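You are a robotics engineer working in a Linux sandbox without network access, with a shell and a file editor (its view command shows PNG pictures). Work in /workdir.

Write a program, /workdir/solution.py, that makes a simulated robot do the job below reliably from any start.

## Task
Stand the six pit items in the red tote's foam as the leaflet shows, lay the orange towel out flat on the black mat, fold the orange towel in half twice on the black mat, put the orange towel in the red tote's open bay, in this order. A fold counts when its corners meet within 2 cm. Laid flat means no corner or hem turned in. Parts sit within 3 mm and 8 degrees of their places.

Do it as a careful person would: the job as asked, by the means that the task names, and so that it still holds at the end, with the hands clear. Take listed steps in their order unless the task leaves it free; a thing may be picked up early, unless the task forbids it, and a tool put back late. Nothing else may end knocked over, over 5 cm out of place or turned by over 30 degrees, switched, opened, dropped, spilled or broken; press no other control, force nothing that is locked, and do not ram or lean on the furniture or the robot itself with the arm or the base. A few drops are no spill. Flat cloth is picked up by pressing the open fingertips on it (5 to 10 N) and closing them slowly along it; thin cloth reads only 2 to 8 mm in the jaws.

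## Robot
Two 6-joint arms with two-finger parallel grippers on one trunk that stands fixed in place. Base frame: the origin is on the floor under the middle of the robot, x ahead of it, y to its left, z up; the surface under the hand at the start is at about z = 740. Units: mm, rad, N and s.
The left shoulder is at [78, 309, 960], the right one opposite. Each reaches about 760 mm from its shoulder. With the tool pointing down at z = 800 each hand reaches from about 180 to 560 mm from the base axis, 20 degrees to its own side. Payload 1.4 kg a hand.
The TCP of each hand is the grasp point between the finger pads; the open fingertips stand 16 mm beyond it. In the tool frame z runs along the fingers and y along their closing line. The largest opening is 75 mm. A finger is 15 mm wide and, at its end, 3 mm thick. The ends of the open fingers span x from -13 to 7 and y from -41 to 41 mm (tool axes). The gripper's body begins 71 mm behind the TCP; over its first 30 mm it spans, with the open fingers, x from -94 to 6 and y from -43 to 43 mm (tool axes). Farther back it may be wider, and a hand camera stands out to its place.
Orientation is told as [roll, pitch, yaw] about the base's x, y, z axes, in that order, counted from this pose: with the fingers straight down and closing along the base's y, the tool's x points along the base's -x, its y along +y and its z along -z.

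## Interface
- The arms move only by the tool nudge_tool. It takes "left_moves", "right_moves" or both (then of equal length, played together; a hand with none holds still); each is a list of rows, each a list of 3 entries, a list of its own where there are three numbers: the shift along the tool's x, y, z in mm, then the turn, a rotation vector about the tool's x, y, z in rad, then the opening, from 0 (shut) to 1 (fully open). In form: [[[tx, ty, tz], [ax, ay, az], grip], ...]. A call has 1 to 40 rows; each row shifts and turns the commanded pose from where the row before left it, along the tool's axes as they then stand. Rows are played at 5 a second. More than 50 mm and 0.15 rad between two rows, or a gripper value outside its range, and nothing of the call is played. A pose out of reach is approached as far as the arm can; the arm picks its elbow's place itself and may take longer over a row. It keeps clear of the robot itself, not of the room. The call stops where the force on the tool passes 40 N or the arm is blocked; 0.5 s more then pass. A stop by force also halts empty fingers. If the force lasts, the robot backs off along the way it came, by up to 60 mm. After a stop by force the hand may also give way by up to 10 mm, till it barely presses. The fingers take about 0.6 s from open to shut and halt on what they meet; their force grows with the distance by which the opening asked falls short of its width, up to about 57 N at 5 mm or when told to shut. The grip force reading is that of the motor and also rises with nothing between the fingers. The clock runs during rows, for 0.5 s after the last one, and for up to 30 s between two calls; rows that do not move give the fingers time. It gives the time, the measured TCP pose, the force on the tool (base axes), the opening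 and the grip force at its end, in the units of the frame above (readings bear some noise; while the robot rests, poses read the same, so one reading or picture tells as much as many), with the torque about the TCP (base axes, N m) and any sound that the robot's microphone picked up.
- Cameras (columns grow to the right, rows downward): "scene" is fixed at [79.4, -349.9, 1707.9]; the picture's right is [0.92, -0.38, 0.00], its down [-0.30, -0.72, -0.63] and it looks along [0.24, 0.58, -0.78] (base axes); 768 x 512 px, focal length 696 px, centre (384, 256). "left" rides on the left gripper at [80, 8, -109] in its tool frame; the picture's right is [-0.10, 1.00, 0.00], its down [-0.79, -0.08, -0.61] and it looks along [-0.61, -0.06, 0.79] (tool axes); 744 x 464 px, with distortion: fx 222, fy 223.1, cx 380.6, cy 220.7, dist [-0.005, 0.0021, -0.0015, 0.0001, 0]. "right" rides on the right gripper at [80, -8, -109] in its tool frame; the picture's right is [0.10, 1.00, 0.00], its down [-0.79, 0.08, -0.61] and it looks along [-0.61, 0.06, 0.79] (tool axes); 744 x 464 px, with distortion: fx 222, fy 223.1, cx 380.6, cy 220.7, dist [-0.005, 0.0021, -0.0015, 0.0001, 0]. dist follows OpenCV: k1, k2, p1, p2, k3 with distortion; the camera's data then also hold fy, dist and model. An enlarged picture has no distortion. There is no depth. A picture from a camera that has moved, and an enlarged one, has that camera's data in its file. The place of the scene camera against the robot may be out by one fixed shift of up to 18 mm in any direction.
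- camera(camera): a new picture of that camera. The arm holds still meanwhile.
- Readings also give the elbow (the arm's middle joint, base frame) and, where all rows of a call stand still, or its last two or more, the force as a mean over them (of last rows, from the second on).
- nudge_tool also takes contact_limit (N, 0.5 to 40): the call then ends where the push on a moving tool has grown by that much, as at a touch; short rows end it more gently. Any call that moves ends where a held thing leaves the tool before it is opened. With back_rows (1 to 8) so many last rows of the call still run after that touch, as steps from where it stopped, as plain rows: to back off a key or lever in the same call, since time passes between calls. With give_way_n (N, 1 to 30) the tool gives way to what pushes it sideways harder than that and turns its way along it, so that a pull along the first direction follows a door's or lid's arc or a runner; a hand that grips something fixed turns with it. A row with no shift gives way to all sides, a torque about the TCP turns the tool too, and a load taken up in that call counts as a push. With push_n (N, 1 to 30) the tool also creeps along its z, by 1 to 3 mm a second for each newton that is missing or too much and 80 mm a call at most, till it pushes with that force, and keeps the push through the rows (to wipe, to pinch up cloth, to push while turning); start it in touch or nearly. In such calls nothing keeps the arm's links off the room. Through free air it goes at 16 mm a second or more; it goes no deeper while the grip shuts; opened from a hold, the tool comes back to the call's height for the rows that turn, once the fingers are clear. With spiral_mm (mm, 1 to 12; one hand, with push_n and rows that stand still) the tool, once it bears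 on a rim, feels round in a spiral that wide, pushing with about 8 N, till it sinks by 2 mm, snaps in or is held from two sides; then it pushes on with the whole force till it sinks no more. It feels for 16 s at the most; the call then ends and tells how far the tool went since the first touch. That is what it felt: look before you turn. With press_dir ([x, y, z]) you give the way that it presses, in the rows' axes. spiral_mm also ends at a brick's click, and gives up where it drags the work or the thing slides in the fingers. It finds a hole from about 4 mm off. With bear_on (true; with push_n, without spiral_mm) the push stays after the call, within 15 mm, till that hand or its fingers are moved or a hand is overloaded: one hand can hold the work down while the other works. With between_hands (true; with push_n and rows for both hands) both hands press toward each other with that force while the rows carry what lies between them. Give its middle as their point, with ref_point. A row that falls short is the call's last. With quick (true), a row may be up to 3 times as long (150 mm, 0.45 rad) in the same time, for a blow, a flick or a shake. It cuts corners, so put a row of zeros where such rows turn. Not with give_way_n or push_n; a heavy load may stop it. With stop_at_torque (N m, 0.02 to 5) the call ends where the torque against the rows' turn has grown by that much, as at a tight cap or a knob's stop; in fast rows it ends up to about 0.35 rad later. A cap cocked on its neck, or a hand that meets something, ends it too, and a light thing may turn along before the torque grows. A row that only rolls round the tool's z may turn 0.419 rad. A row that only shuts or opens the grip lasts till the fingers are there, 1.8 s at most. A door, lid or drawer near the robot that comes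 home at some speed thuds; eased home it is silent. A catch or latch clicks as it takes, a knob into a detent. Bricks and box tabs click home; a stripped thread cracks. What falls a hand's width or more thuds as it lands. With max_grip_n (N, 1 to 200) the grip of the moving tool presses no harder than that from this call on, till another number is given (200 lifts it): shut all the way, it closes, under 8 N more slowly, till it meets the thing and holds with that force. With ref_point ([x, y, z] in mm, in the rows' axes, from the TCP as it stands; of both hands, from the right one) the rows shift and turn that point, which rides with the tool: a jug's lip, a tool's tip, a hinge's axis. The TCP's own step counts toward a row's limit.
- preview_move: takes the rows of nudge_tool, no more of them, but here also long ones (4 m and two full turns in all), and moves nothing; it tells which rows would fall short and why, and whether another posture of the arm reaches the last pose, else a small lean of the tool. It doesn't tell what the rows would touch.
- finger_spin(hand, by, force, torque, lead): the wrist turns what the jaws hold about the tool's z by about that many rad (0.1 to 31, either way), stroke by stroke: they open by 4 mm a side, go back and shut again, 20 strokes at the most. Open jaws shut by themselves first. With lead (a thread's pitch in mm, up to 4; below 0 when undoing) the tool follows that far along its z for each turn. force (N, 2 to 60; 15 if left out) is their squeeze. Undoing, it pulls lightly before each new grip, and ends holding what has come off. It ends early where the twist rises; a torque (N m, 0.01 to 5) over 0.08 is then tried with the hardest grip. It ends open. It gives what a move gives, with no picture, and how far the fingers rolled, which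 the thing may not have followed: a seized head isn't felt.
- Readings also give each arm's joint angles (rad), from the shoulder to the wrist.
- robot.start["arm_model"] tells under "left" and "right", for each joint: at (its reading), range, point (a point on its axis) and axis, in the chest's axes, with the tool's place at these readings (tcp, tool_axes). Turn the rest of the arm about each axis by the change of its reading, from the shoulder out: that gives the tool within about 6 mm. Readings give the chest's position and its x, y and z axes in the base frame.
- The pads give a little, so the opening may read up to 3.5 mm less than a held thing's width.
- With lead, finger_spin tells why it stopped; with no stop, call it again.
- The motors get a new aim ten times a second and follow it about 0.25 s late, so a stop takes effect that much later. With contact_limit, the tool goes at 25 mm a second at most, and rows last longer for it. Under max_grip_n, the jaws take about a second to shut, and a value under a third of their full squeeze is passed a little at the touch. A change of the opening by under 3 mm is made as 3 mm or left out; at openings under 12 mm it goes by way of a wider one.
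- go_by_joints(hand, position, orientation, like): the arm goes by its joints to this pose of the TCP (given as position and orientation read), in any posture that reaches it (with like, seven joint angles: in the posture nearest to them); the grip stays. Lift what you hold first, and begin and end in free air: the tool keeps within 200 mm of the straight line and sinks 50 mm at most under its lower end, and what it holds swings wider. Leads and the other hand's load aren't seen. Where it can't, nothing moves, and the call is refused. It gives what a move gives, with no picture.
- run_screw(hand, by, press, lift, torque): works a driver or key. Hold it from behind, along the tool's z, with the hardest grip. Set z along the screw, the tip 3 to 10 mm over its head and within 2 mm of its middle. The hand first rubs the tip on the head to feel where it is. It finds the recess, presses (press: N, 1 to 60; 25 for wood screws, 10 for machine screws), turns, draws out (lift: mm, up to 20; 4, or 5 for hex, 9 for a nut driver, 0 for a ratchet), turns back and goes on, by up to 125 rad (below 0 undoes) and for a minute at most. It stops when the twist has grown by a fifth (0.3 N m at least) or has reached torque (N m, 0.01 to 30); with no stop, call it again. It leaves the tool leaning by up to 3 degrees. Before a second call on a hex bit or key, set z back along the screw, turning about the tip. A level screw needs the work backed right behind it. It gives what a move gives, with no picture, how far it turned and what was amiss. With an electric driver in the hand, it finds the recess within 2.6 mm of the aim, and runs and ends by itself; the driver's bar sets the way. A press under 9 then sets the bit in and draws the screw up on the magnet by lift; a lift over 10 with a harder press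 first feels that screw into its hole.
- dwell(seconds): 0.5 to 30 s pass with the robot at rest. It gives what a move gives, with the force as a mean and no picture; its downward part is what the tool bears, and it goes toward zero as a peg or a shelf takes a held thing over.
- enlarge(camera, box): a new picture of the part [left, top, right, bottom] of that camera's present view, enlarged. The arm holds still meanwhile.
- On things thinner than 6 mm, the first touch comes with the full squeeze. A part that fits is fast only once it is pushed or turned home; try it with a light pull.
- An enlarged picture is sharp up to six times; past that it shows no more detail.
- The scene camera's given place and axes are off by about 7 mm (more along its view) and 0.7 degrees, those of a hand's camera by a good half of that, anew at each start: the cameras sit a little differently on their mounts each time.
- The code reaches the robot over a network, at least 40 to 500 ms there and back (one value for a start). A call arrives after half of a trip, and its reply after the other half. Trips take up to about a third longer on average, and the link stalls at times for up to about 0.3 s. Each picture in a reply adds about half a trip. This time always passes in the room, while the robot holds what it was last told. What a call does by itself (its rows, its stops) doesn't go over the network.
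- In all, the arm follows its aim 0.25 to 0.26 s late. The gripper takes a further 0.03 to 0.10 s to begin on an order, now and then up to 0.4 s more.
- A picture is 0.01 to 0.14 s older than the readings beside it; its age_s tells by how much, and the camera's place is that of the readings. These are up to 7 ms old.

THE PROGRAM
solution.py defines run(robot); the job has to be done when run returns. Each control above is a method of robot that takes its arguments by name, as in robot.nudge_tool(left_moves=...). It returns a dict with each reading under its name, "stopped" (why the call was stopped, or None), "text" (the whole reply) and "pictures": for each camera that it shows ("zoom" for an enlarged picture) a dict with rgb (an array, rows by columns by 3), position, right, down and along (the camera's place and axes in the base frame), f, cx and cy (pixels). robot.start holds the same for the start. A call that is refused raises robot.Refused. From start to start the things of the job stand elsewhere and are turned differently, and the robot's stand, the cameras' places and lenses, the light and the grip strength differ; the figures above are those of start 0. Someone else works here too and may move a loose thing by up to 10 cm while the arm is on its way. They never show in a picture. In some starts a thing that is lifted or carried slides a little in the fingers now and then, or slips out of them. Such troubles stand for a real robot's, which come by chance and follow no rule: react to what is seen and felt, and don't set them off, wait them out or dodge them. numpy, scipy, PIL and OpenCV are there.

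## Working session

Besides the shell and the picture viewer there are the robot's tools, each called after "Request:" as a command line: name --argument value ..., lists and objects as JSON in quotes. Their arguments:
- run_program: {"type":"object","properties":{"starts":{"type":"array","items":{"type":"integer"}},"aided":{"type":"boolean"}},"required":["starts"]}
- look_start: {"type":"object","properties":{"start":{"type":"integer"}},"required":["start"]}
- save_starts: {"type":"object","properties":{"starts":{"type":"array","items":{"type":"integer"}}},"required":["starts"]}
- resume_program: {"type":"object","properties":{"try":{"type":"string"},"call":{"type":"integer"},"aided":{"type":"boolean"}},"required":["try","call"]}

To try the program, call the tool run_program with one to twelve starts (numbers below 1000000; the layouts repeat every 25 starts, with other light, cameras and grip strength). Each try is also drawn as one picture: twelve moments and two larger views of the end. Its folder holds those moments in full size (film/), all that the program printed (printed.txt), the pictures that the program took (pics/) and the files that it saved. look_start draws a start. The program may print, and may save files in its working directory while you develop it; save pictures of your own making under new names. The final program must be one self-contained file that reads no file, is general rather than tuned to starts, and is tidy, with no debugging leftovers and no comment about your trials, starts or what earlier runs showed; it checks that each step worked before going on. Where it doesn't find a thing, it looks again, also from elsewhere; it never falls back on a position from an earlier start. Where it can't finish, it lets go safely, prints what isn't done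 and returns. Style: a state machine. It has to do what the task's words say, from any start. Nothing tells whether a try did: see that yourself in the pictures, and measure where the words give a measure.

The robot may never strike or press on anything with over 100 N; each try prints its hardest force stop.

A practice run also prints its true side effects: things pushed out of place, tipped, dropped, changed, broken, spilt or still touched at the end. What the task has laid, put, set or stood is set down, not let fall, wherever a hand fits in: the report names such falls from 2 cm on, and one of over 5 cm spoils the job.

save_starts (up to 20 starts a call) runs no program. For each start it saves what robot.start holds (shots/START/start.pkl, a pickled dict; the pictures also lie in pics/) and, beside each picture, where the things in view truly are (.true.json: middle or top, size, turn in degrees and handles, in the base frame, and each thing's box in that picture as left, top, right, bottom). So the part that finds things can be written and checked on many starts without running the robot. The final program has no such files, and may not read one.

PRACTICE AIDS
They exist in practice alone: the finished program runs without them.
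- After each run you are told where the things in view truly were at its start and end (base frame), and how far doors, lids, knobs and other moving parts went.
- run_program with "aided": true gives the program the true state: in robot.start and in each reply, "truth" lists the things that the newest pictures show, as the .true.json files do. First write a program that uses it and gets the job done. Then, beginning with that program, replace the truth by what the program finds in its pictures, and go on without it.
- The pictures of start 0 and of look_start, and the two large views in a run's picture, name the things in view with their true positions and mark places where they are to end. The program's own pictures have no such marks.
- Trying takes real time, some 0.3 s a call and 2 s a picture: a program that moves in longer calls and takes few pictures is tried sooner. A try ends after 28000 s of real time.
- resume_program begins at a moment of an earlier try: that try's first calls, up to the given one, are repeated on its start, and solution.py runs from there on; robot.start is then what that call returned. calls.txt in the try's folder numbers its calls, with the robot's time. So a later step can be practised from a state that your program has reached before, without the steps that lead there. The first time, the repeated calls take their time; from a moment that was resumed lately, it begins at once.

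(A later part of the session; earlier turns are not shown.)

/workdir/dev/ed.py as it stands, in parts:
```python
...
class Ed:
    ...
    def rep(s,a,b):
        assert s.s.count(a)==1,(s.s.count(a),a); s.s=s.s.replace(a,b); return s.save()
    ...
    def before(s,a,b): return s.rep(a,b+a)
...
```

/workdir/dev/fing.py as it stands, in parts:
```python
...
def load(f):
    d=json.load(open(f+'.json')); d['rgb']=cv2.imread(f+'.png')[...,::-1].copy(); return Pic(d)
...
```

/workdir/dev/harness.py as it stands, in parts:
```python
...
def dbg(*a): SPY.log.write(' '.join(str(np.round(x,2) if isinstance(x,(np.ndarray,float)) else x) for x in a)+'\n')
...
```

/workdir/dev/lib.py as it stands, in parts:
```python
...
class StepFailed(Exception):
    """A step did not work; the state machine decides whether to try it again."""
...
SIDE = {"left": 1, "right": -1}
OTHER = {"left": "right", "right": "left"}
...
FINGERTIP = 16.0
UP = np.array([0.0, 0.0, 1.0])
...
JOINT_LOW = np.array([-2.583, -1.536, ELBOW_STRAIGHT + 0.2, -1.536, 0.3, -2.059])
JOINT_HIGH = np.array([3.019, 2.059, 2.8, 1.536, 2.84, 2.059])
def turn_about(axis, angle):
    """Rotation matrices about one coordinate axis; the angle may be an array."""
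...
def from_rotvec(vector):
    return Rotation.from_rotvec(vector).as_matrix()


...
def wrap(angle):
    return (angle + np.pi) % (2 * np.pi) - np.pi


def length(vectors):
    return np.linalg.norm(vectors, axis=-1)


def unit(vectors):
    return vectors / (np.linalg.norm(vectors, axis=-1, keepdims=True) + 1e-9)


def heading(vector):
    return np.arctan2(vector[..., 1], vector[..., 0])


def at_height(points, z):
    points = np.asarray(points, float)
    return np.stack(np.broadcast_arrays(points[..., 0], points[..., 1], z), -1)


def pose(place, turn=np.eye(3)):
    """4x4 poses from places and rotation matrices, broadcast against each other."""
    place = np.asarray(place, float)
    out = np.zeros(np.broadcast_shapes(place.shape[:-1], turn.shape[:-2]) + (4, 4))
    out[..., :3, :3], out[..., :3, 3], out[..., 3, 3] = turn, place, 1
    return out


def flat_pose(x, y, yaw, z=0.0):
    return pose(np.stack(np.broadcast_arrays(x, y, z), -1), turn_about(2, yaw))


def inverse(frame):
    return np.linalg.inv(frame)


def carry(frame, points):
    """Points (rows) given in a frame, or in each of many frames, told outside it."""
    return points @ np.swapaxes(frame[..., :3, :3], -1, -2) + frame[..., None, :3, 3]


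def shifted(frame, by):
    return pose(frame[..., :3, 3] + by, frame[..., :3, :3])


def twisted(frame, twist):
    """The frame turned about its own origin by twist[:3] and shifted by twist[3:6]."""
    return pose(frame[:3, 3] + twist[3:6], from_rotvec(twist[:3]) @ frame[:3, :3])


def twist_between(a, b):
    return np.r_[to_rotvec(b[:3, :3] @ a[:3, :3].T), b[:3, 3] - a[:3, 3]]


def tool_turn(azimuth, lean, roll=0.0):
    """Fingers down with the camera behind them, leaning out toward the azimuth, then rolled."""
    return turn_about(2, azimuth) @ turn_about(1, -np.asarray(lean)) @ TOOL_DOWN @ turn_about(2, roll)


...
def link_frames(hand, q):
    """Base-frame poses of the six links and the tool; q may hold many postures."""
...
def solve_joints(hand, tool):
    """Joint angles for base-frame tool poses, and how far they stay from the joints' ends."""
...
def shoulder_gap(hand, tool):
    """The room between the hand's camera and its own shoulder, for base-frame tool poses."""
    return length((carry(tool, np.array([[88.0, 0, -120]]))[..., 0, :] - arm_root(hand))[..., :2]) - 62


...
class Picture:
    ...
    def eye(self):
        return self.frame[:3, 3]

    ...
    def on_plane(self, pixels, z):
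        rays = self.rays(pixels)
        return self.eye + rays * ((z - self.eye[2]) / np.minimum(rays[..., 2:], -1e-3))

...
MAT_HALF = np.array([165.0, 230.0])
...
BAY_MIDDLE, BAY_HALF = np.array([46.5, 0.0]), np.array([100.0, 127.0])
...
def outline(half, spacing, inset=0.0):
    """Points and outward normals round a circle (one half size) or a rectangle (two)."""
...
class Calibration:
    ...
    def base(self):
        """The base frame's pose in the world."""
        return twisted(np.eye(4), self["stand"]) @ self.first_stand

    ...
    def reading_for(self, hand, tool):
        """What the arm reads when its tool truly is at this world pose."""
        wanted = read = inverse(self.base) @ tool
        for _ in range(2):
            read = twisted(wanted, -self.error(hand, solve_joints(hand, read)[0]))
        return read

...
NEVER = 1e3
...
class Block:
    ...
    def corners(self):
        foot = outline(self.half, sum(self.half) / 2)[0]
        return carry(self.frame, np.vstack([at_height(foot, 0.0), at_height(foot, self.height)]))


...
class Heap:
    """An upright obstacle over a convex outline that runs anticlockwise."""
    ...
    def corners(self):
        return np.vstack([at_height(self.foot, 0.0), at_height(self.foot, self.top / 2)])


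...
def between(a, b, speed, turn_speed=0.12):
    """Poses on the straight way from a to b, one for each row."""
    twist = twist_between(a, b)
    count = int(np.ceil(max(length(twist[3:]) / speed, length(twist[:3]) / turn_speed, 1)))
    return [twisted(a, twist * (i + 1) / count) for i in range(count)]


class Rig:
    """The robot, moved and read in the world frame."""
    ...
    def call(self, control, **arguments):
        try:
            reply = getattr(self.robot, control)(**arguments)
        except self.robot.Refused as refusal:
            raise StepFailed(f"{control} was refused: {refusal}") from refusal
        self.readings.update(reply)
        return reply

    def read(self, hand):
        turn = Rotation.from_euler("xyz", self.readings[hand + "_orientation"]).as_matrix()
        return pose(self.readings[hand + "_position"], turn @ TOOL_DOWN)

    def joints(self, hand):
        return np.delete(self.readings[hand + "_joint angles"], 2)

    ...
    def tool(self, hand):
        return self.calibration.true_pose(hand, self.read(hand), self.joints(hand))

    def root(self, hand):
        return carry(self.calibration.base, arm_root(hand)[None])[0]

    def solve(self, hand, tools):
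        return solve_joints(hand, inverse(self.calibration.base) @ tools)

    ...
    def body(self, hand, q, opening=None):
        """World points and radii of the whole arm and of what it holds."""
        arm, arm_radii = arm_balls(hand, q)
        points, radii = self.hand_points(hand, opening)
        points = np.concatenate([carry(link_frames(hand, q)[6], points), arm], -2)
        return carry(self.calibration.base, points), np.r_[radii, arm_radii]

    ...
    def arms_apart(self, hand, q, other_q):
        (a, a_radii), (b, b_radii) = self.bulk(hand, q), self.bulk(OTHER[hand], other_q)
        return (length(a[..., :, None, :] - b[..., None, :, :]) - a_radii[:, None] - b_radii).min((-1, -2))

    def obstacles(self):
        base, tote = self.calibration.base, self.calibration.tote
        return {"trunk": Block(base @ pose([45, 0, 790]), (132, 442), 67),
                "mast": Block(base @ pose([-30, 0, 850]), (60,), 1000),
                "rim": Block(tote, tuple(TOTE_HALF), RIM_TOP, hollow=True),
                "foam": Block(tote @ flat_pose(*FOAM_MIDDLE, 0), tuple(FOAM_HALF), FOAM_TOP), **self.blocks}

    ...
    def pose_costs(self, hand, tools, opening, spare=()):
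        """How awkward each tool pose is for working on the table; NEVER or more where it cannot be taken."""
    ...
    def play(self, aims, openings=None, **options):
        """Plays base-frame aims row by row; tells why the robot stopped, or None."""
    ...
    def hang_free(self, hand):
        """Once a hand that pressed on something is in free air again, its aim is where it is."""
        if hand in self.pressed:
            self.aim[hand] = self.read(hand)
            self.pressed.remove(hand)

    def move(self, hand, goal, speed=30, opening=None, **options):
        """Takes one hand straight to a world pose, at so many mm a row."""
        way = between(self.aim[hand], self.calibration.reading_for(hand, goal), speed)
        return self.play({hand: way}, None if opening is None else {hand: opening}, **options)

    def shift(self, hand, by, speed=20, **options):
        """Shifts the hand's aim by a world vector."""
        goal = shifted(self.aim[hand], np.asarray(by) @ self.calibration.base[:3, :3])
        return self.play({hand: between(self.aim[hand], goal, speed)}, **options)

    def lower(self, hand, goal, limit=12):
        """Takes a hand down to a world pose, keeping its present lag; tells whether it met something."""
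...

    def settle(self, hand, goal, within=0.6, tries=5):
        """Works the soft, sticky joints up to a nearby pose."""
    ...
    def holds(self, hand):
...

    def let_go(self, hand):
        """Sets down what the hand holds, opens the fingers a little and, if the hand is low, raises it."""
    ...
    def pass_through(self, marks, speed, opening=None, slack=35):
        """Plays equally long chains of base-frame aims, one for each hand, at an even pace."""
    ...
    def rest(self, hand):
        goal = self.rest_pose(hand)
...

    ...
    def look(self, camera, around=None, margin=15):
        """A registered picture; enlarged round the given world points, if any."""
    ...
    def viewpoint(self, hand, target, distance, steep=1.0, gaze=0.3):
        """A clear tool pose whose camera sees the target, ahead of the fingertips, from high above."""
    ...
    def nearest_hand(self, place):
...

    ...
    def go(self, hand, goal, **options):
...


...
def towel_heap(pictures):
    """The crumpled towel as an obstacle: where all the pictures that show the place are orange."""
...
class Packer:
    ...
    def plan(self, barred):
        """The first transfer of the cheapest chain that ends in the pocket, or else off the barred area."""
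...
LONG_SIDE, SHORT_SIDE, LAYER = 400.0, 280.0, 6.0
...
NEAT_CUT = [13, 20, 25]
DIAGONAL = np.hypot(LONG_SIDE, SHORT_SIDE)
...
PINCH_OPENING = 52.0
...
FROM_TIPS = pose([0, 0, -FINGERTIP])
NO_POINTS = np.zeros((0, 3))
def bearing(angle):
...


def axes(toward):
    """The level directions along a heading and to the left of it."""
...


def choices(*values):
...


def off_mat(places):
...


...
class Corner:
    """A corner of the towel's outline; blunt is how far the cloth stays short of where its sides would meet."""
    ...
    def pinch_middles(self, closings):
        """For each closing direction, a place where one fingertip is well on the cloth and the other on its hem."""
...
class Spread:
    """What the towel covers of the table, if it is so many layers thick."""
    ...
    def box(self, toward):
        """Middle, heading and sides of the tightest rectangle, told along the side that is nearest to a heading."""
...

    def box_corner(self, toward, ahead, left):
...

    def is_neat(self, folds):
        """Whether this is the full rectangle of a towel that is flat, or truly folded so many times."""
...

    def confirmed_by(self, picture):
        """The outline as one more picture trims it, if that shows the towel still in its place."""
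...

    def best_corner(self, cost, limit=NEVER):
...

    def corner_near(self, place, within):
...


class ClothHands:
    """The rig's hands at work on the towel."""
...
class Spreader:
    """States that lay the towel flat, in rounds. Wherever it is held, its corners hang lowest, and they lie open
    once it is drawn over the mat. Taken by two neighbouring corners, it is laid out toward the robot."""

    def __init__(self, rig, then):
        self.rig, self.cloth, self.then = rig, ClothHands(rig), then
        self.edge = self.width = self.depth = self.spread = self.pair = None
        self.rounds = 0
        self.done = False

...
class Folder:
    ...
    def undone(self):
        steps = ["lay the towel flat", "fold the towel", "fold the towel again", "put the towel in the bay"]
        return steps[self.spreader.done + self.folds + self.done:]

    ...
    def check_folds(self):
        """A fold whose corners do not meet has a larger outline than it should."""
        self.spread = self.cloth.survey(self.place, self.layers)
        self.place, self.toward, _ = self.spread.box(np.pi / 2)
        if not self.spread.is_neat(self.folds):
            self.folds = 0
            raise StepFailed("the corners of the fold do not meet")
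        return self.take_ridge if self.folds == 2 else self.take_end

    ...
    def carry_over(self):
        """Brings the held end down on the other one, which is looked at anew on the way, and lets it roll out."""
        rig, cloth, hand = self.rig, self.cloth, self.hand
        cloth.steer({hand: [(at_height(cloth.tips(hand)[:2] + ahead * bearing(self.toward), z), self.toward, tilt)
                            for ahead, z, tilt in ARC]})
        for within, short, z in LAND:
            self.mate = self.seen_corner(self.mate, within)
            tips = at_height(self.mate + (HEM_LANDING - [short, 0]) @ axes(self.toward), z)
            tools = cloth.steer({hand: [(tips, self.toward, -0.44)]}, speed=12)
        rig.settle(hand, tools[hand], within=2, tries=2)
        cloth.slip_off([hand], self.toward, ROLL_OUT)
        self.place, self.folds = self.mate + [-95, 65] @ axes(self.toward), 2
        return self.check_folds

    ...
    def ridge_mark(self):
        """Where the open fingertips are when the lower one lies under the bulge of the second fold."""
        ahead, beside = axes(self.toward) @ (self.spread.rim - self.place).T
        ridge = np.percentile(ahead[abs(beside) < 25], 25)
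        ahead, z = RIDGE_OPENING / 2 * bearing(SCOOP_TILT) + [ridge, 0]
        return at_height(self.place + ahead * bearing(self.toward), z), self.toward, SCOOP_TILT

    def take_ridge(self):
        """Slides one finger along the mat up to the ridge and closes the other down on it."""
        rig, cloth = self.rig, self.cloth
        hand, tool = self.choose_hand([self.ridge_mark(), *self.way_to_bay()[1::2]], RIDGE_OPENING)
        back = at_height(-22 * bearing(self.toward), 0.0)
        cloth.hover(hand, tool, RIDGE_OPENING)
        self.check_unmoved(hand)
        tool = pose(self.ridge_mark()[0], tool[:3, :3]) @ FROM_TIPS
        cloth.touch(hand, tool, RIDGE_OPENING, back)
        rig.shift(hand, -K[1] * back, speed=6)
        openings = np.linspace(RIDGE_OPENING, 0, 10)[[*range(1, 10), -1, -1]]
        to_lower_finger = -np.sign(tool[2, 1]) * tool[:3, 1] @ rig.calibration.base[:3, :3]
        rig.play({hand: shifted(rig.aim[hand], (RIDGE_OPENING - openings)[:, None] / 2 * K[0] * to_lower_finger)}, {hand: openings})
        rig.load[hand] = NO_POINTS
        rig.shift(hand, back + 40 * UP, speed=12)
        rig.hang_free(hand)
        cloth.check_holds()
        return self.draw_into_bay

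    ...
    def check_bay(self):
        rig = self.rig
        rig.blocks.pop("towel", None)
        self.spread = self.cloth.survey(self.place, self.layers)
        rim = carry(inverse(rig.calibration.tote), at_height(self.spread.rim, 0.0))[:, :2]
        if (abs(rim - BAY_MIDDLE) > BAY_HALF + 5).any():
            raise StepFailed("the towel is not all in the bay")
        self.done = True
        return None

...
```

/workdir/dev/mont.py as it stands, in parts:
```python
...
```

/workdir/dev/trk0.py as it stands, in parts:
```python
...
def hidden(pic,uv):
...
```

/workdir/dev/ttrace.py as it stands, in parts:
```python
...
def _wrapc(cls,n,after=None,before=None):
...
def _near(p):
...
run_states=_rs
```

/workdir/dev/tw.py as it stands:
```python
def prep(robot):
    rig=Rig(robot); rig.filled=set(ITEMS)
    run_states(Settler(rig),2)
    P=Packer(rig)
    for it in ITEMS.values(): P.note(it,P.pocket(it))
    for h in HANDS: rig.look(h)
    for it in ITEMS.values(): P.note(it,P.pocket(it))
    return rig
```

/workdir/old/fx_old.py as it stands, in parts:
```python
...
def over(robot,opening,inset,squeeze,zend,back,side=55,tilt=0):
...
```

```bash
cd /workdir/dev
cat > e_.py <<'EOF'
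from ed import Ed
e=Ed(10)
e.rep("""2.84, 2.059])
""","""2.84, 2.059])
JOINT_STIFFNESS = np.array([80.0, 80, 80, 10, 10, 10])      # N m for each rad
""")
e.before("def shoulder_gap(",'''def pressing_aims(hand, tool, forces):
    """Base-frame aims at which the soft joints press the fingertips straight down where they are."""
    q = solve_joints(hand, tool)[0]
    heights = carry(link_frames(hand, q + 1e-3 * np.eye(7, 6))[6], FINGERTIP * UP[None])[:, 0, 2]
    return link_frames(hand, q - np.outer(forces, heights[:6] - heights[6]) / JOINT_STIFFNESS)[6]


''')
e=Ed(35)
e.before("def towel_heap(",'''def add_bleached(picture):
    """Sunlight can bleach the towel to white, which tells it only from the black mat."""
    pixels = np.argwhere((picture.rgb[..., :2].min(-1) > 232) & (picture.covered == 0))
    on_mat = (abs(picture.on_plane(pixels[:, ::-1], 0.0)[:, :2]) < MAT_HALF - 4).all(1)
    picture.orange[tuple(pixels[on_mat].T)] = 1


''')
e=Ed(30)
e.rep("""        picture.hidden = by_robot
""","""        picture.hidden = by_robot
        add_bleached(picture)
""")
e=Ed(45)
e.rep("""PINCH_OPENING = 52.0
HOLD_LEANS = np.radians(np.arange(-72, 73, 6))
""","""PINCH_OPENING, PINCH_PRESS_N = 52.0, 9.0
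PLEAT = 11.0      # how much cloth a pinch at the hem draws in from the inner side
CUBE = np.array(list(itertools.product((0, -1, 1), repeat=3)))
SMOOTH_OUT = ((3, 0, 12), (8, 0, 24), (13, 0, 36), (18, 1, 48), (20, 12, 48), (20, 30, 48))
""")
e.before("def choices(",'''def tilted(places, toward, tilt):
    """Frames whose x runs toward a heading, tilted so that a tool that hangs in them points that way."""
    return pose(places, turn_about(2, toward) @ turn_about(1, -np.asarray(tilt)))


''')
e.span("class ClothHands:",None,'''class ClothHands:
    """The rig's hands at work on the towel. Poses are those of the fingertips. A hand that holds cloth is kept
    turned as it took hold, but for a bend that reach and room ask for."""

    def __init__(self, rig):
        self.rig = rig
        self.wanted, self.bend, self.flaps = {}, {}, {}

    def tips(self, hand):
        return (self.rig.tool(hand) @ inverse(FROM_TIPS))[:3, 3]

    def span(self):
        return length(self.tips("left") - self.tips("right"))

    def flap(self, hand):
        """Where the held corner comes to lie, from the fingertips."""
        return self.wanted[hand][:2, :3] @ self.flaps[hand]

    def strain(self, hand, points):
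        """How near to the limits of the arm's reach these places of its fingertips are."""
        distance = length((points - self.rig.root(hand))[..., :2])
        easy = np.interp(points[..., 2], (0, 100, 300, 500), (580, 690, 725, 680))
        return (np.maximum(distance - easy, 0) / 30) ** 3 + (np.maximum(230 - distance, 0) / 30) ** 2

    def awkwardness(self, hand, poses, opening):
        """How near poses bring the arm to the ends of its joints and to obstacles."""
        q, margin = self.rig.solve(hand, poses @ FROM_TIPS)
        points, radii = self.rig.body(hand, q, opening + 5)
        room = np.minimum(self.rig.distance(points, ("towel", "table")) - 6, points[..., 2] + 100 * (radii < 1) - 4)
        return (60 * np.maximum(0.08 - margin, 0) + 3 * np.maximum(0.25 - margin, 0)
                + 0.3 * np.maximum(radii - room, 0).max(-1))

    def ease(self, hand, poses, bends=np.zeros(3), steps=(0.48, 0.32, 0.16, 0.08), opening=0):
        """Bends poses as little as reach and room ask; tells them, their bends and their costs."""
        for step in steps:
            trials = bends[..., None, :] + step * CUBE + np.zeros((len(poses), 1, 1))
            turns = from_rotvec(trials.reshape(-1, 3)).reshape(len(poses), -1, 3, 3)
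            bent = pose(poses[:, None, :3, 3], turns @ poses[:, None, :3, :3])
            costs = 1.5 * length(trials) ** 2 + self.awkwardness(hand, bent, opening)
            best = np.arange(len(poses)), costs.argmin(1)
            bends = trials[best]
        return bent[best], bends, costs[best]

    def view(self, hand, place, distance):
        rig = self.rig
        rig.go(hand, rig.viewpoint(hand, at_height(place, 0.0), distance, gaze=0.2), opening=0)
        return rig.look(hand)

    def survey(self, place, layers=1):
        """The whole outline of the towel, which lies free; looks again where a part of it is hidden."""
        rig, pictures = self.rig, []
        hand = rig.nearest_hand(at_height(place, 0.0))
        rig.rest(OTHER[hand])
        for distance in (420, 340, 300):
            pictures.append(self.view(hand, place, distance / layers ** 0.35))
            spread = Spread(pictures, layers)
            if spread.open_ended.sum() < 12:
                break
            place = spread.rim[gaussian_filter1d(np.float32(spread.open_ended), 25, mode="wrap").argmax()]
        rig.blocks["towel"] = Heap(cv2.convexHull(np.float32(spread.rim))[:, 0], 40.0)
        return spread

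    def pinch_pose(self, hand, corner, closing=None):
        """The best pose for pinching a corner, closing along the given heading if it can, and its cost. Fingers that
        point toward the towel's body have to turn less against the cloth when they reach out with it."""
        rig = self.rig
        azimuth, lean = choices(np.radians(np.arange(0, 360, 10)) + (closing or 0), np.radians(np.arange(-18, 50, 6)))
        poses = pose(at_height(corner.pinch_middles(azimuth + np.pi / 2), 0.0), tool_turn(azimuth, lean))
        costs = rig.pose_costs(hand, shifted(poses @ FROM_TIPS, 8 * UP), PINCH_OPENING, spare=("towel",))
        if closing is not None:
            costs += 2 * abs(np.cos(azimuth - closing)) + 1.2 * (1 - lean * np.cos(azimuth - corner.inward))
        if rig.holds(OTHER[hand]):
            apart = rig.arms_apart(hand, rig.solve(hand, shifted(poses @ FROM_TIPS, 60 * UP))[0], rig.joints(OTHER[hand]))
            costs += 0.1 * np.maximum(50 - apart, 0)
        return poses[costs.argmin()], costs.min()

    def choose_grip(self, hand, frames, opening):
        """The pose within these frames, closing along their x, that is the easiest to take in the first of them
        and to keep in the others; and its cost."""
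        side, lean, yaw = map(np.radians, choices([-90, 90], np.arange(-72, 73, 6), [-24, -12, 0, 12, 24]))
        poses = pose(frames[0, :3, 3], turn_about(2, yaw) @ frames[0, :3, :3] @ tool_turn(side, lean))
        costs = self.awkwardness(hand, poses, opening) + 8 * yaw ** 2 + 0.4 * lean ** 2
        few = costs.argsort()[:20]
        grips = inverse(frames[0]) @ poses[few]
        costs = costs[few] + sum(self.ease(hand, frame @ grips)[2] for frame in frames[1:])
        return grips[costs.argmin()], costs.min()

    def hover(self, hand, goal, opening=PINCH_OPENING):
        """Goes above a pose, more upright and nodding, so that the camera sees the mat past the fingers."""
        nod = turn_about(0, 0.65 * goal[2, 1]) @ turn_about(1, -max(0.35 + np.arcsin(goal[2, 0]), 0))
        above = shifted(goal, at_height(-70 * abs(goal[2, 1]) * goal[:2, 2], 95.0)) @ pose(np.zeros(3), nod)
        self.rig.go(hand, self.ease(hand, above[None], opening=opening)[0][0] @ FROM_TIPS, opening=opening)

    def pinch(self, hand, corner, closing=None):
        """Looks closely at a corner and pinches it."""
        for _ in range(3):
            goal, cost = self.pinch_pose(hand, corner, closing)
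            if cost >= NEVER:
                raise StepFailed(f"the {hand} hand does not reach the towel's corner")
            self.hover(hand, goal)
            spread = Spread([self.rig.look(hand)])
            if length(spread.rim - corner.place).min() < corner.blunt + 10:
                corner = next((near for near in spread.corners if length(near.place - corner.place) < 20), corner)
                break
            corner = spread.corner_near(corner.place, 120)
        goal[:2, 3] = corner.pinch_middles(heading(goal[:3, 1]))
        self.pinch_at(hand, goal)
        flap = (corner.place - goal[:2, 3]) @ goal[:2, :3]
        self.flaps[hand] = flap + [0, np.copysign(PLEAT, flap[1]), 0]

    def pinch_edge(self, corners):
        """Pinches a corner with each hand, the farther one first."""
        along = heading(corners["left"].place - corners["right"].place)
        for hand in sorted(HANDS, key=lambda hand: -length(corners[hand].place - self.rig.root(hand)[:2])):
            self.pinch(hand, corners[hand], along)

    def poise(self, hand, goal, opening):
        """Brings the open fingers exactly over a pose."""
        self.rig.move(hand, shifted(goal @ FROM_TIPS, 40 * UP), opening=opening)
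        self.rig.look(hand)
        self.rig.settle(hand, shifted(goal @ FROM_TIPS, 22 * UP), within=1.5, tries=3)

    def pinch_at(self, hand, goal):
        """Presses the open fingertips on the cloth, closes them and lifts the pleat a little."""
        rig = self.rig
        self.poise(hand, goal, PINCH_OPENING)
        touching = shifted(rig.aim[hand], (LAYER / 2 - self.tips(hand)[2]) * UP)
        down = between(rig.aim[hand], touching, 7)
        presses = list(pressing_aims(hand, touching, PINCH_PRESS_N * np.r_[1 / 3, 2 / 3, np.linspace(1, 1.15, 14), 0.5, 0]))
        way = down + presses + between(touching, shifted(touching, 35 * UP), 12)
        openings = np.interp(np.arange(len(way)) - len(down), (3, 14), (PINCH_OPENING, 0))
        rig.play({hand: way}, {hand: openings}, max_grip_n=200)
        self.take_hold(hand, goal)

    def take_hold(self, hand, goal):
        """Notes that the hand has shut on the towel at a pose, and checks it."""
        self.rig.load[hand] = NO_POINTS
        self.rig.hang_free(hand)
        self.wanted[hand] = shifted(goal, self.tips(hand)[2] * UP - goal[2, 3] * UP)
        self.bend[hand], self.flaps[hand] = np.zeros((2, 3))
        self.check_holds()

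    def check_holds(self):
        for hand in HANDS:
            if self.rig.load[hand] is not None and not self.rig.holds(hand):
                raise StepFailed(f"the {hand} hand does not hold the towel")

    def steer(self, ways, speed=15):
        """Takes the holding fingertips through equally many poses for each hand; tells their last poses."""
        rig, aims, last = self.rig, {hand: [] for hand in ways}, {}
        for goals in zip(*ways.values()):
            count = max(len(between(self.wanted[hand], goal, 45, 0.25)) for hand, goal in zip(ways, goals))
            for hand, goal in zip(ways, goals):
                for share in np.arange(1, count + 1) / count:
                    wanted = twisted(self.wanted[hand], share * twist_between(self.wanted[hand], goal))
                    (last[hand],), self.bend[hand], _ = self.ease(hand, wanted[None], self.bend[hand], (0.2, 0.08, 0.04))
                    q = solve_joints(hand, rig.calibration.reading_for(hand, last[hand] @ FROM_TIPS))[0]
                    aims[hand].append(link_frames(hand, np.clip(q, JOINT_LOW + 0.02, JOINT_HIGH - 0.02))[6])
                self.wanted[hand] = goal
        rig.pass_through(aims, speed, slack=80)
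        self.check_holds()
        return last

    def sweep(self, ways, speed=35):
        """Takes the holding fingertips through places. Two hands turn with the line between them, one with its arm."""
        places = {hand: np.vstack([self.wanted[hand][:3, 3], way]) for hand, way in ways.items()}
        yaws = {hand: heading(way - places.get(OTHER[hand], self.rig.root(hand))) for hand, way in places.items()}
        return self.steer({hand: pose(way, turn_about(2, yaws[hand][1:] - yaws[hand][0]) @ self.wanted[hand][:3, :3])
                           for hand, way in ways.items()}, speed)

    def stretch(self):
        """Holds the towel up between both hands and draws it taut; tells the fingertips' distance."""
        along = unit(self.rig.root("left") - self.rig.root("right"))
        wanted = self.span() - 70
        while wanted < DIAGONAL and self.span() > wanted - 28:
            wanted += 40 if self.span() > wanted - 18 else 22
            self.sweep({hand: [[-40, 0, 410] + SIDE[hand] * wanted / 2 * along] for hand in HANDS})
        return self.span()

    def slip_off(self, towards, steps):
        """Lets go in steps, each a distance toward the hand's heading, a rise and an opening; then rises clear."""
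        rig = self.rig
        ahead, rise, openings = np.transpose(steps)
        shifts = {hand: at_height(ahead[:, None] * bearing(toward), rise) for hand, toward in towards.items()}
        rig.play({hand: shifted(rig.aim[hand], shifts[hand] @ rig.calibration.base[:3, :3]) for hand in towards},
                 dict.fromkeys(towards, openings))
        for hand in towards:
            rig.load[hand], self.wanted[hand] = None, shifted(self.wanted[hand], shifts[hand][-1])
        self.sweep({hand: [self.wanted[hand][:3, 3] + (100 - rise[-1]) * UP] for hand in towards})

    def release(self, *hands):
        """Opens the fingers slowly, so that the inner one stays and the outer one strokes the corner out."""
        self.slip_off({hand: heading(self.wanted[hand][:3, 1] * self.flaps[hand][1]) for hand in hands}, SMOOTH_OUT)
''')
EOF
python3 e_.py
cat > ../src/50_towel.py <<'EOF'
# ---------------------------------------------------------------- laying the towel flat

HEM = 30.0
SLANT = 200.0


@dataclass
class Edge:
    """A line on the table, or many: its middle, and the heading across it that leads away from the robot."""
    middle: np.ndarray
    away: float

    @classmethod
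    def grid(cls, xs, ys, degrees):
        x, y, away = choices(xs, ys, np.radians(degrees))
        return cls(np.column_stack([x, y]), away)

    def __getitem__(self, index):
        return Edge(self.middle[index], self.away[index])

    @property
    def along(self):
        """Heading from the right hand's end to the left one's."""
        return self.away + np.pi / 2

    def mark(self, hand, span, ahead=0.0, z=0.0):
        beside = SIDE[hand] * span / 2 * bearing(self.along)
        return at_height(self.middle + beside + np.asarray(ahead)[..., None] * bearing(self.away), z)

    def marks(self, span, *steps):
        """Each hand's marks for steps given as distance beyond the line, and height."""
        return {hand: np.array([self.mark(hand, span, *step) for step in steps]) for hand in HANDS}


class Spreader:
    """States that lay the towel flat. Wherever it is held, a corner hangs lowest, and that lies free once it is drawn
    over the mat. So the hands get from the heap to a corner, to the opposite one, and to one between these. Taken
    by the free corners of an edge, the towel is laid out toward the robot."""

    def __init__(self, rig, cloth, then):
        self.rig, self.cloth, self.then = rig, cloth, then
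        self.edge = self.width = self.depth = self.spread = self.pair = self.holder = None
        self.tail = np.zeros(2)
        self.rounds = self.edge_rounds = 0
        self.chance = np.random.default_rng(0)
        self.done = False

    def burden(self, ways, outline):
        """How hard it is for the hands to go these ways, and how far an outline lies off the mat."""
        return (sum(self.cloth.strain(hand, way).max(0) for hand, way in ways.items())
                + sum((off_mat(places).max(0) / 12) ** 2 for places in outline.values()))

    def begin(self):
        """Chooses which edge of the flat towel faces the robot, and where."""
        plans = []
        for away, width, depth in ((0, LONG_SIDE, SHORT_SIDE), (90, SHORT_SIDE, LONG_SIDE)):
            lines = Edge.grid(np.arange(-50.0, 1, 5), np.arange(-40.0, 41, 5), [away])
            edges = Edge(lines.middle - depth / 2 * bearing(lines.away), lines.away)
            costs = length(lines.middle) / 30 + depth / 200 + self.burden(
                edges.marks(width - 2 * HEM, (HEM, 0), (depth + 25, depth)), edges.marks(width, (0, 0), (depth, 0)))
            plans.append((costs.min(), edges[costs.argmin()], width, depth))
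        _, self.edge, self.width, self.depth = min(plans, key=lambda plan: plan[0])
        return self.inspect

    def inspect(self):
        self.spread = self.cloth.survey(np.zeros(2))
        self.done = self.spread.is_neat(0)
        if self.done or self.rounds >= 30:
            self.edge_rounds = 0
            return self.then if self.done else None
        self.rounds += 1
        self.pair = self.spread.area > 0.45 * LONG_SIDE * SHORT_SIDE and self.edge_rounds < 4 and self.best_pair()
        self.edge_rounds = self.edge_rounds + 1 if self.pair else 0
        return self.take_edge if self.pair else self.take_corner

    def options(self, hand):
        """The outline's corners with the hand's posture at each, and what speaks against taking it."""
        for corner in self.spread.corners:
            goal, cost = self.cloth.pinch_pose(hand, corner)
            yield corner, self.rig.solve(hand, goal @ FROM_TIPS)[0], cost + corner.doubt + self.chance.uniform(0, self.rounds / 6)

    def best_pair(self):
        """A corner for each hand, most like the ends of the wanted edge; None where the hands cannot take two."""
        best, least = None, NEVER
        for (left, left_q, left_cost), (right, right_q, right_cost) in itertools.product(*map(self.options, HANDS)):
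            line = left.place - right.place
            cost = (left_cost + right_cost + abs(length(line) - self.width) / 40
                    + 2 * wrap(heading(line) - self.edge.along) ** 2)
            if cost < least and length(line) > 220 and self.rig.arms_apart("left", left_q, right_q) > 50:
                best, least = {"left": left, "right": right}, cost
        return best

    def take_corner(self):
        """One hand pinches what is most likely a corner of the towel."""
        options = [(cost + length(corner.place - self.tail) / 80, hand, corner)
                   for hand in HANDS for corner, _, cost in self.options(hand)]
        cost, self.holder, corner = min(options, key=lambda option: option[0], default=(NEVER, None, None))
        if cost >= NEVER:
            self.holder = self.rig.nearest_hand(at_height(self.spread.rim.mean(0), 0.0))
            place = self.spread.rim[length(self.spread.rim).argmin()]
            corner = Corner(place, heading(self.spread.rim.mean(0) - place), 2.3, 15.0)
        self.rig.rest(OTHER[self.holder])
        self.cloth.pinch(self.holder, corner)
        return self.offer_tail if self.rounds > 1 and corner.doubt < 4 else self.trail

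    def hang_up(self, taker, run, z):
        """Lifts the towel over a place in the taker's reach from where it can be drawn so far; tells which way."""
        rig, cloth, holder = self.rig, self.cloth, self.holder
        lines = Edge.grid(np.arange(-110.0, 111, 10), np.arange(-190.0, 191, 10), np.arange(0, 360, 10))
        ends = lines.mark(holder, 0, run, z)
        costs = (cloth.strain(holder, lines.mark(holder, 0, -25, 480)) + cloth.strain(holder, ends)
                 + sum(cloth.strain(taker, lines.mark(hand, 80)) for hand in HANDS)
                 + (length(ends[:, :2] - np.clip(ends[:, :2], (-130, -200), (110, 220))) / 25) ** 2
                 + 1.5 * wrap(lines.away - heading(rig.root(holder) - rig.root(OTHER[holder]))) ** 2 * (taker != holder)
                 + length(lines.middle / MAT_HALF) ** 2)
        line = lines[costs.argmin()]
        self.tail = line.middle
        cloth.sweep({holder: [at_height((cloth.tips(holder)[:2] + self.tail) / 2, 300.0), line.mark(holder, 0, -25, 480)]})
        rig.call("dwell", seconds=1.5)
        return line

    def trail(self):
        """Draws the towel out to its length and lets go."""
        line = self.hang_up(self.holder, 350, 35)
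        self.cloth.sweep({self.holder: line.marks(0, (300, 150), (350, 35))[self.holder]}, speed=30)
        self.cloth.release(self.holder)
        return self.inspect

    def offer_tail(self):
        """Lays the lower part of the towel out for the other hand."""
        line = self.hang_up(OTHER[self.holder], 240, 270)
        self.cloth.sweep({self.holder: line.marks(0, (190, 280), (240, 270))[self.holder]}, speed=30)
        return self.take_tail

    def take_tail(self):
        """The free hand pinches the corner that has been laid out for it."""
        cloth, hand = self.cloth, OTHER[self.holder]
        spread = Spread([cloth.view(hand, self.tail, 280)])
        corner = spread.best_corner(lambda corner: cloth.pinch_pose(hand, corner)[1] + corner.doubt
                                    + (length(corner.place - self.tail) / 70) ** 2, limit=20)
        cloth.pinch(hand, corner)
        self.rounds += 1
        return self.offer_peak if cloth.stretch() > LONG_SIDE - HEM and self.rounds < 30 else self.draw_out

    def offer_peak(self):
        """The other two corners hang from the taut diagonal as peaks. With one end of it high, only one peak comes to
        lie on the mat, and the hems that cross stay in the air, where neither can ride on the other."""
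        cloth, hand = self.cloth, self.rig.nearest_hand(np.zeros(3))
        self.holder, span = OTHER[hand], np.sqrt((cloth.span() - 12) ** 2 - SLANT ** 2)

        def ways(line, *steps):
            return {each: way + SLANT * UP * (each != hand) for each, way in line.marks(span, *steps).items()}

        steps = (-30, 190), (110, 50), (165, 30)
        lines = Edge.grid(np.arange(-150.0, 41, 10), np.arange(-180.0, 181, 10), np.arange(-15, 76, 15))
        peaks = lines.mark(hand, -80)
        costs = (self.burden(ways(lines, *steps), {hand: np.array([lines.mark(hand, span + 40, 200), lines.mark(hand, -80, -50)])})
                 + cloth.strain(hand, peaks) + length(lines.middle) / 200
                 + wrap(lines.along - heading(self.rig.root("left") - self.rig.root("right"))) ** 2)
        line, self.tail = lines[costs.argmin()], peaks[costs.argmin(), :2]
        self.lay_down(ways(line, *steps))
        cloth.release(hand)
        return self.take_tail

    def take_edge(self):
        self.cloth.pinch_edge(self.pair)
        left, right = self.pair.values()
        beyond = (self.spread.rim - left.place) @ bearing(heading(left.place - right.place) - np.pi / 2)
        clean = max(left.doubt, right.doubt) < 2.5 and beyond.min() > -35
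        return self.lay_out if abs(self.cloth.stretch() + 2 * HEM - self.width) < 35 and clean else self.draw_out

    def draw_out(self):
        """Draws the towel away from the robot, so that the corners that hang lowest lie in reach."""
        span = self.cloth.span() - 10
        depth = np.interp(span, (230, 320, 410), (LONG_SIDE, SHORT_SIDE, 240))
        lines = Edge.grid(np.arange(-160.0, 41, 10), np.arange(-220.0, 101, 10), np.arange(0, 91, 15))
        plans = []
        for drawn in (depth - 15) * np.array([0.55, 0.7, 0.85, 1]):
            steps = (-35, depth + 20), (90, depth - 120), (drawn, max(depth - drawn - 15, 25)), (drawn, 22)
            costs = (self.burden(lines.marks(span, (0, 0), *steps), lines.marks(span + 70, (-10, 0), (drawn + 25, 0)))
                     - drawn / 100 + length(lines.middle - self.edge.middle) / 200)
            plans.append((costs.min(), lines[costs.argmin()].marks(span, *steps)))
        self.lay_down(min(plans, key=lambda plan: plan[0])[1])
        self.cloth.release(*HANDS)
        return self.inspect

    def lay_out(self):
        depth = self.depth
        self.lay_down(self.edge.marks(self.cloth.span() - 8, (depth + 25, depth + 20), (depth - 100, depth - 130), (12, 22)))
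        self.cloth.release(*HANDS)
        return self.inspect

    def lay_down(self, ways):
        """Lets the towel hang still at the first marks. The hem lands briskly, or it would roll under."""
        self.cloth.sweep({hand: way[:1] for hand, way in ways.items()}, speed=25)
        self.rig.call("dwell", seconds=1.0)
        self.cloth.sweep({hand: way[1:2] for hand, way in ways.items()}, speed=48)
        self.cloth.sweep({hand: way[2:] for hand, way in ways.items()}, speed=22)

    def recover(self):
        """Lowers what the hands hold onto the mat."""
        rig, cloth = self.rig, self.cloth
        holders = [hand for hand in HANDS if rig.holds(hand)]
        for hand in set(HANDS) - set(holders):
            rig.let_go(hand)
        if holders:
            cloth.sweep({hand: [at_height(np.clip(cloth.tips(hand)[:2], 70 - MAT_HALF, MAT_HALF - 70), z)
                                for z in (cloth.tips(hand)[2], 45.0)] for hand in holders})
            cloth.release(*holders)
        rig.blocks.pop("towel", None)
        return self.inspect
EOF
cat > ../src/55_folding.py <<'EOF'
# ---------------------------------------------------------------- folding the towel and stowing it

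LAY_UNDER = ((-40, 300), (85, 160), (150, 85))
BRING_BACK = ((70, 90, 95), (30, 40, 80), (20, 10, 50))
HEM_PINCH = np.array([22.0, -45.0])
HEM_LANDING = np.array([-42.0, -45.0])
ARC = ((15, 50, 0), (60, 110, 0), (130, 145, -0.2), (200, 125, -0.4))
LAND = ((90, 30, 55), (25, 0, 33))
PINCH_TILT, LANDING_TILT = 0.175, -0.44
ROLL_OUT = ((1, 0, 12), (3, 0, 24), (6, 0, 36), (12, 0, 45), (22, 2, 45), (32, 10, 45), (35, 30, 45), (30, 65, 45))
BACK_OUT = ((3, 3, 18), (6, 6, 26), (9, 9, 34), (12, 12, 42), (0, 14, 42), (-12, 22, 42), (-20, 50, 42), (-20, 80, 42))
RIDGE_OPENING, RIDGE_TILT, SCOOP_TILT = 55.0, 0.78, 1.05


class Folder:
    """States that fold the flat towel twice and put it in the bay. For the first fold it is lifted by its near hem,
    the far hem is laid down under it, and the held corners are brought back onto that. For the second, one end is
    pinched against a finger that stands on the mat, and carried over."""

    def __init__(self, rig):
        self.rig, self.cloth = rig, ClothHands(rig)
        self.spreader = Spreader(rig, self.cloth, self.take_hem)
        self.begin = self.spreader.begin
        self.spread = self.place = self.toward = self.line = self.hand = self.grip = self.mate = None
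        self.folds = 0
        self.done = False

    def undone(self):
        steps = ["lay the towel flat", "fold the towel", "fold the towel again", "put the towel in the bay"]
        return steps[self.spreader.done + self.folds + self.done:]

    @property
    def layers(self):
        return 2 ** self.folds

    def take_hem(self):
        spread, self.folds = self.spreader.spread, 0
        self.cloth.pinch_edge({hand: spread.corner_near(spread.box_corner(0.0, -1, SIDE[hand]), 40) for hand in HANDS})
        return self.lay_under

    def lay_under(self):
        """Lays the lower half down away from the robot, as well in line with the bay as the hands reach."""
        span = LONG_SIDE - sum(abs(self.cloth.flap(hand)[1]) for hand in HANDS) - 4
        lines = Edge.grid(np.arange(-150.0, -39, 5), np.arange(-25.0, 26, 5), [0])
        costs = (self.spreader.burden(lines.marks(span, (0, 0), *LAY_UNDER), lines.marks(LONG_SIDE + 20, (0, 0)))
                 + length(lines.middle) / 150)
        self.line = lines[costs.argmin()]
        self.spreader.lay_down(self.line.marks(span, *LAY_UNDER))
        return self.bring_back

    def bring_back(self):
        """Brings the held corners down on the lower ones, which are looked at anew on the way."""
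        rig, cloth = self.rig, self.cloth
        mates = {hand: self.line.mark(hand, LONG_SIDE)[:2] for hand in HANDS}
        cloth.sweep(self.line.marks(cloth.span(), (110, 95)), speed=15)
        for within, short, z in (*BRING_BACK[1:], (15, 0, 24)):
            for hand in HANDS:
                seen = [corner.place for corner in Spread([rig.look(hand)]).corners
                        if length(corner.place - mates[hand]) < within + 40 * (z > 70) and corner.doubt < 3]
                mates[hand] = min(seen, key=lambda place: length(place - mates[hand]), default=mates[hand])
            last = cloth.sweep({hand: [at_height(mates[hand] - cloth.flap(hand) + [short, 0], z)] for hand in HANDS}, speed=12)
        for hand in HANDS:
            rig.settle(hand, last[hand] @ FROM_TIPS, within=3, tries=1)
        cloth.release(*HANDS)
        self.place, self.folds = sum(mates.values()) / 2 + [SHORT_SIDE / 4, 0], 1
        return self.check_folds

    def check_folds(self):
        """A fold whose corners do not meet has a larger outline than it should."""
        self.spread = self.cloth.survey(self.place, self.layers)
        self.place, self.toward, _ = self.spread.box(np.pi / 2)
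        if not self.spread.is_neat(self.folds):
            self.folds = 0
            raise StepFailed("the corners of the fold do not meet")
        return self.take_ridge if self.folds == 2 else self.take_end

    def choose_hand(self, frames, opening):
        """The hand for which the way through the frames is easier; the other one is put to rest."""
        grips = {hand: self.cloth.choose_grip(hand, np.array(frames), opening) for hand in HANDS}
        self.hand = min(HANDS, key=lambda hand: grips[hand][1])
        self.grip = grips[self.hand][0]
        self.rig.rest(OTHER[self.hand])
        self.cloth.hover(self.hand, frames[0] @ self.grip, opening)
        return self.hand

    def seen_corner(self, place, within):
        return Spread([self.rig.look(self.hand)], self.layers).corner_near(place, within).place

    def take_end(self):
        corner, self.mate = (self.spread.corner_near(self.spread.box_corner(self.toward, end, 1), 40).place for end in (-1, 1))
        places = at_height([corner, self.mate] + np.array([HEM_PINCH, HEM_LANDING]) @ axes(self.toward), np.array([0, 35]))
        frames = tilted(places, self.toward, [PINCH_TILT, LANDING_TILT])
        hand = self.choose_hand(frames, PINCH_OPENING)
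        self.cloth.pinch_at(hand, shifted(frames[0] @ self.grip, at_height(self.seen_corner(corner, 25) - corner, 0.0)))
        return self.carry_over

    def carry_over(self):
        """Brings the held end down on the other one, which is looked at anew on the way, and lets it roll out."""
        rig, cloth, hand = self.rig, self.cloth, self.hand
        ahead, z, tilt = np.transpose(ARC)
        places = at_height(cloth.tips(hand)[:2] + ahead[:, None] * bearing(self.toward), z)
        cloth.steer({hand: tilted(places, self.toward, tilt) @ self.grip})
        for within, short, z in LAND:
            self.mate = self.seen_corner(self.mate, within)
            place = at_height(self.mate + (HEM_LANDING - [short, 0]) @ axes(self.toward), z)
            last = cloth.steer({hand: [tilted(place, self.toward, LANDING_TILT) @ self.grip]}, speed=12)
        rig.settle(hand, last[hand] @ FROM_TIPS, within=2, tries=2)
        cloth.slip_off({hand: self.toward}, ROLL_OUT)
        self.place, self.folds = self.mate - [95, 65] @ axes(self.toward), 2
        return self.check_folds

    def way_to_bay(self):
        """Frames that draw the package by its ridge over the rim and to the far end of the bay."""
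        bay = self.rig.calibration.tote @ flat_pose(*BAY_MIDDLE, np.pi / 2)
        return bay @ tilted([(240, 0, 40), (180, 0, 62), (60, 0, 62), (-30, 0, 50), (-72, 0, 30), (-72, 0, 16)], 0.0, RIDGE_TILT)

    def ridge_frame(self):
        """Where the open fingertips are when the lower one lies under the bulge of the second fold."""
        ahead, beside = axes(self.toward) @ (self.spread.rim - self.place).T
        ridge = np.percentile(ahead[abs(beside) < 25], 25)
        ahead, z = RIDGE_OPENING / 2 * bearing(SCOOP_TILT) + [ridge, 0]
        return tilted(at_height(self.place + ahead * bearing(self.toward), z), self.toward, SCOOP_TILT)

    def take_ridge(self):
        """Slides one finger along the mat up to the ridge and closes the other down on it."""
        rig, cloth = self.rig, self.cloth
        hand = self.choose_hand([self.ridge_frame(), *self.way_to_bay()[1::2]], RIDGE_OPENING)
        self.spread = self.spread.confirmed_by(rig.look(hand))
        goal, back = self.ridge_frame() @ self.grip, at_height(-22 * bearing(self.toward), 0.0)
        cloth.poise(hand, shifted(goal, back), RIDGE_OPENING)
        rig.lower(hand, shifted(goal @ FROM_TIPS, back - 3 * UP))
        rig.shift(hand, -1.5 * back, speed=6)
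        openings = np.linspace(RIDGE_OPENING, 0, 10)[[*range(1, 10), -1, -1]]
        to_lower_finger = -np.sign(goal[2, 1]) * goal[:3, 1] @ rig.calibration.base[:3, :3]
        rig.play({hand: shifted(rig.aim[hand], (RIDGE_OPENING - openings)[:, None] / 2 * to_lower_finger)}, {hand: openings})
        rig.shift(hand, back + 40 * UP, speed=12)
        cloth.take_hold(hand, goal)
        return self.draw_into_bay

    def draw_into_bay(self):
        self.cloth.steer({self.hand: self.way_to_bay()[:2] @ self.grip})
        self.rig.look(self.hand)
        frames = self.way_to_bay()
        self.cloth.steer({self.hand: frames[2:] @ self.grip})
        toward = heading(frames[-1, :3, 0])
        self.cloth.slip_off({self.hand: toward}, BACK_OUT)
        self.place = frames[-1, :2, 3] + 75 * bearing(toward)
        return self.check_bay

    def check_bay(self):
        rig = self.rig
        rig.blocks.pop("towel", None)
        self.spread = self.cloth.survey(self.place, self.layers)
        rim = carry(inverse(rig.calibration.tote), at_height(self.spread.rim, 0.0))[:, :2]
        if (abs(rim - BAY_MIDDLE) > BAY_HALF + 5).any():
            raise StepFailed("the towel is not all in the bay")
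        self.done = True
        return None

    def recover(self):
        state = self.spreader.recover()
        return self.check_folds if self.folds else state
EOF
python3 - <<'EOF'
s=open('/workdir/dev/ttrace.py').read().split('\n')
out=[]
for l in s:
    if l.startswith("_wrapc(ClothHands,'pinch_at'"):
        l="_wrapc(ClothHands,'take_hold',before=lambda s,h,T:dbg('  PINCH',h,T[:2,3].round(),'closing',np.degrees(heading(T[:3,1])).round(),'lean',np.degrees(np.arcsin(-T[2,0])).round(),'width',s.rig.width(h),'tips',s.tips(h).round(),'true',*_near(T[:2,3])))"
    if l.startswith("_wrapc(ClothHands,'sweep'"): continue
    if l.startswith("_wrapc(ClothHands,'steer'"):
        l="_wrapc(ClothHands,'steer',lambda s,r,ways,*a,**k:(VERB or max(length(r[h][:3,3]-s.tips(h)) for h in ways)>25) and dbg('  steered',*[f'{h[0]} {r[h][:3,3].round()} {s.tips(h).round()} bend {np.degrees(length(s.bend[h].ravel())):.0f} w{s.rig.width(h)}' for h in ways]))"
    out.append(l)
open('/workdir/dev/ttrace.py','w').write('\n'.join(out))
EOF
cat e13.py top.py off.py; python3 build.py tw.py ttrace.py e13.py
```

```text
@harness
def run(robot):
    NEAT_CUT[0]=45
    F=Folder(prep(robot)); run_states(F,1); print(F.undone())
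"""top.py cols scale run/call ... : top views of the mat (X up, Y left) with true corners"""
from off import *
import sys
G=np.stack(np.meshgrid(np.arange(230,-200,-1.),np.arange(290,-300,-1.),indexing='ij'),-1)
def top(f,z=8.):
    ps=[loadpic(glob.glob(f'/workdir/runs/{f.split("/")[0]}*/p{int(n):03d}*.pkl')[0]) for n in f.split('/')[1:]]
    im=np.zeros(G.shape[:2]+(3,),np.uint8)
    for p in ps[::-1]:
        px=p.project(at_height(G,z)); ok=p.within(px)&(p.sample(p.hidden,px)==0); im[ok]=np.uint8(p.sample(p.rgb,px)[...,::-1])[ok]
    def uv(c): return [int(290-c[1]),int(230-c[0])]
    try:
        s=Spread(ps)
        for c in s.corners: cv2.circle(im,uv(c.place),5,(255,0,255),1)
    except StepFailed: pass
    if p.d['truth']:
        for i,c in enumerate(wt(p.d['truth'],'orange towel')): cv2.circle(im,uv(c),3,(0,255,0),1); cv2.putText(im,f'{i}'+(f'z{c[2]:.0f}' if c[2]>7 else ''),np.add(uv(c),[5,-5]).tolist(),0,0.6,(0,255,0),1)
    cv2.putText(im,f,(5,20),0,0.6,(0,255,255),2); return im
if __name__=='__main__':
    mont([top(f) for f in sys.argv[3:]],int(sys.argv[1]),'/tmp/m.png',float(sys.argv[2]))
import pickle,json,glob,time,sys
from lib import *
from mont import mont
np.set_printoptions(suppress=True,linewidth=200)
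def wt(T,name):
    m=T['black mat']; W=inverse(flat_pose(m['top'][0],m['top'][1],np.radians(m['yaw']+90),742.)); t=T[name]
    if 'own_corners' in t: return carry(W,np.array(t['own_corners']))
    c=carry(W,np.array([t['centre']]))[0]; return flat_pose(c[0],c[1],np.radians(t['yaw']-m['yaw']-90),t['foot_top_z'][0]-742)
class FakeRobot:
    Refused=ValueError
    def __init__(s,d): s.start=d
def start(s):
    import os
    fn=f'/tmp/st{s}.pkl'
    d=pickle.load(open(f'/workdir/shots/{s}/start.pkl','rb')); T={}
    for f in glob.glob(f'/workdir/shots/{s}/pics/*.true.json'):
        for t in json.load(open(f))['things']: T[t['name']]=t
    rig=Rig(FakeRobot(d)); pics=[Picture(d['pictures'][c],c) for c in('scene','left','right')]
    if os.path.exists(fn):
        rig.calibration,X=pickle.load(open(fn,'rb'))
        for p,x in zip(pics,X): p.frame,p.hidden,p.locked=x
        return rig,pics,T
    rig.calibrate(pics)
    pickle.dump((rig.calibration,[(p.frame,p.hidden,p.locked) for p in pics]),open(fn,'wb'))
    return rig,pics,T
def loadpic(f):
    d=pickle.load(open(f,'rb'))
    p=Picture(dict(rgb=cv2.imdecode(d['rgb'],1),f=d['focal'][0],fy=d['focal'][1],cx=d['centre'][0]+.5,cy=d['centre'][1]+.5,dist=d['dist'],right=[1,0,0],down=[0,1,0],along=[0,0,1],position=[0,0,0]),d['camera'])
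    p.frame=d['frame']; p.hidden=cv2.imdecode(d['hidden'],0); p.locked=d['locked']; p.d=d; p.orange=towel_pixels(p); p.covered=cv2.imdecode(d['covered'],0) if 'covered' in d else cv2.dilate(p.hidden,np.ones((9,9)))
    return p
def bgr(p): return np.ascontiguousarray(p.rgb[...,::-1].astype(np.uint8))
```

```bash
cd /workdir/dev && sed -i 's/^    return p$/    add_bleached(p); return p/' off.py && cat > e13.py <<'EOF'
_play=Rig.play
def play2(s,aims,openings=None,**o):
    if o.get('max_grip_n')==200 and SPLIT:
        (h,way),=aims.items(); op=openings[h]; C=ClothHands(s); a=int(np.argmax(op<52))-1; b=int(np.argmax(op<=0))+1
        for i,j in ((0,a-3),(a-3,a+1),(a+1,b),(b,len(way))):
            r=_play(s,{h:way[i:j]},{h:op[i:j]},**o)
            dbg('    press',C.tips(h).round(1),'F',s.readings[h+'_wrist_force'],'T',s.readings[h+'_torque'],'dq',((solve_joints(h,s.aim[h])[0]-s.joints(h))*1000).round())
        return r
    return _play(s,aims,openings,**o)
Rig.play=play2
SPLIT=1; VERB=0
@harness
def run(robot):
    NEAT_CUT[0]=45
    F=Folder(prep(robot)); run_states(F,1); print(F.undone())
EOF
python3 build.py tw.py ttrace.py e13.py
```

```text
(no output)
```

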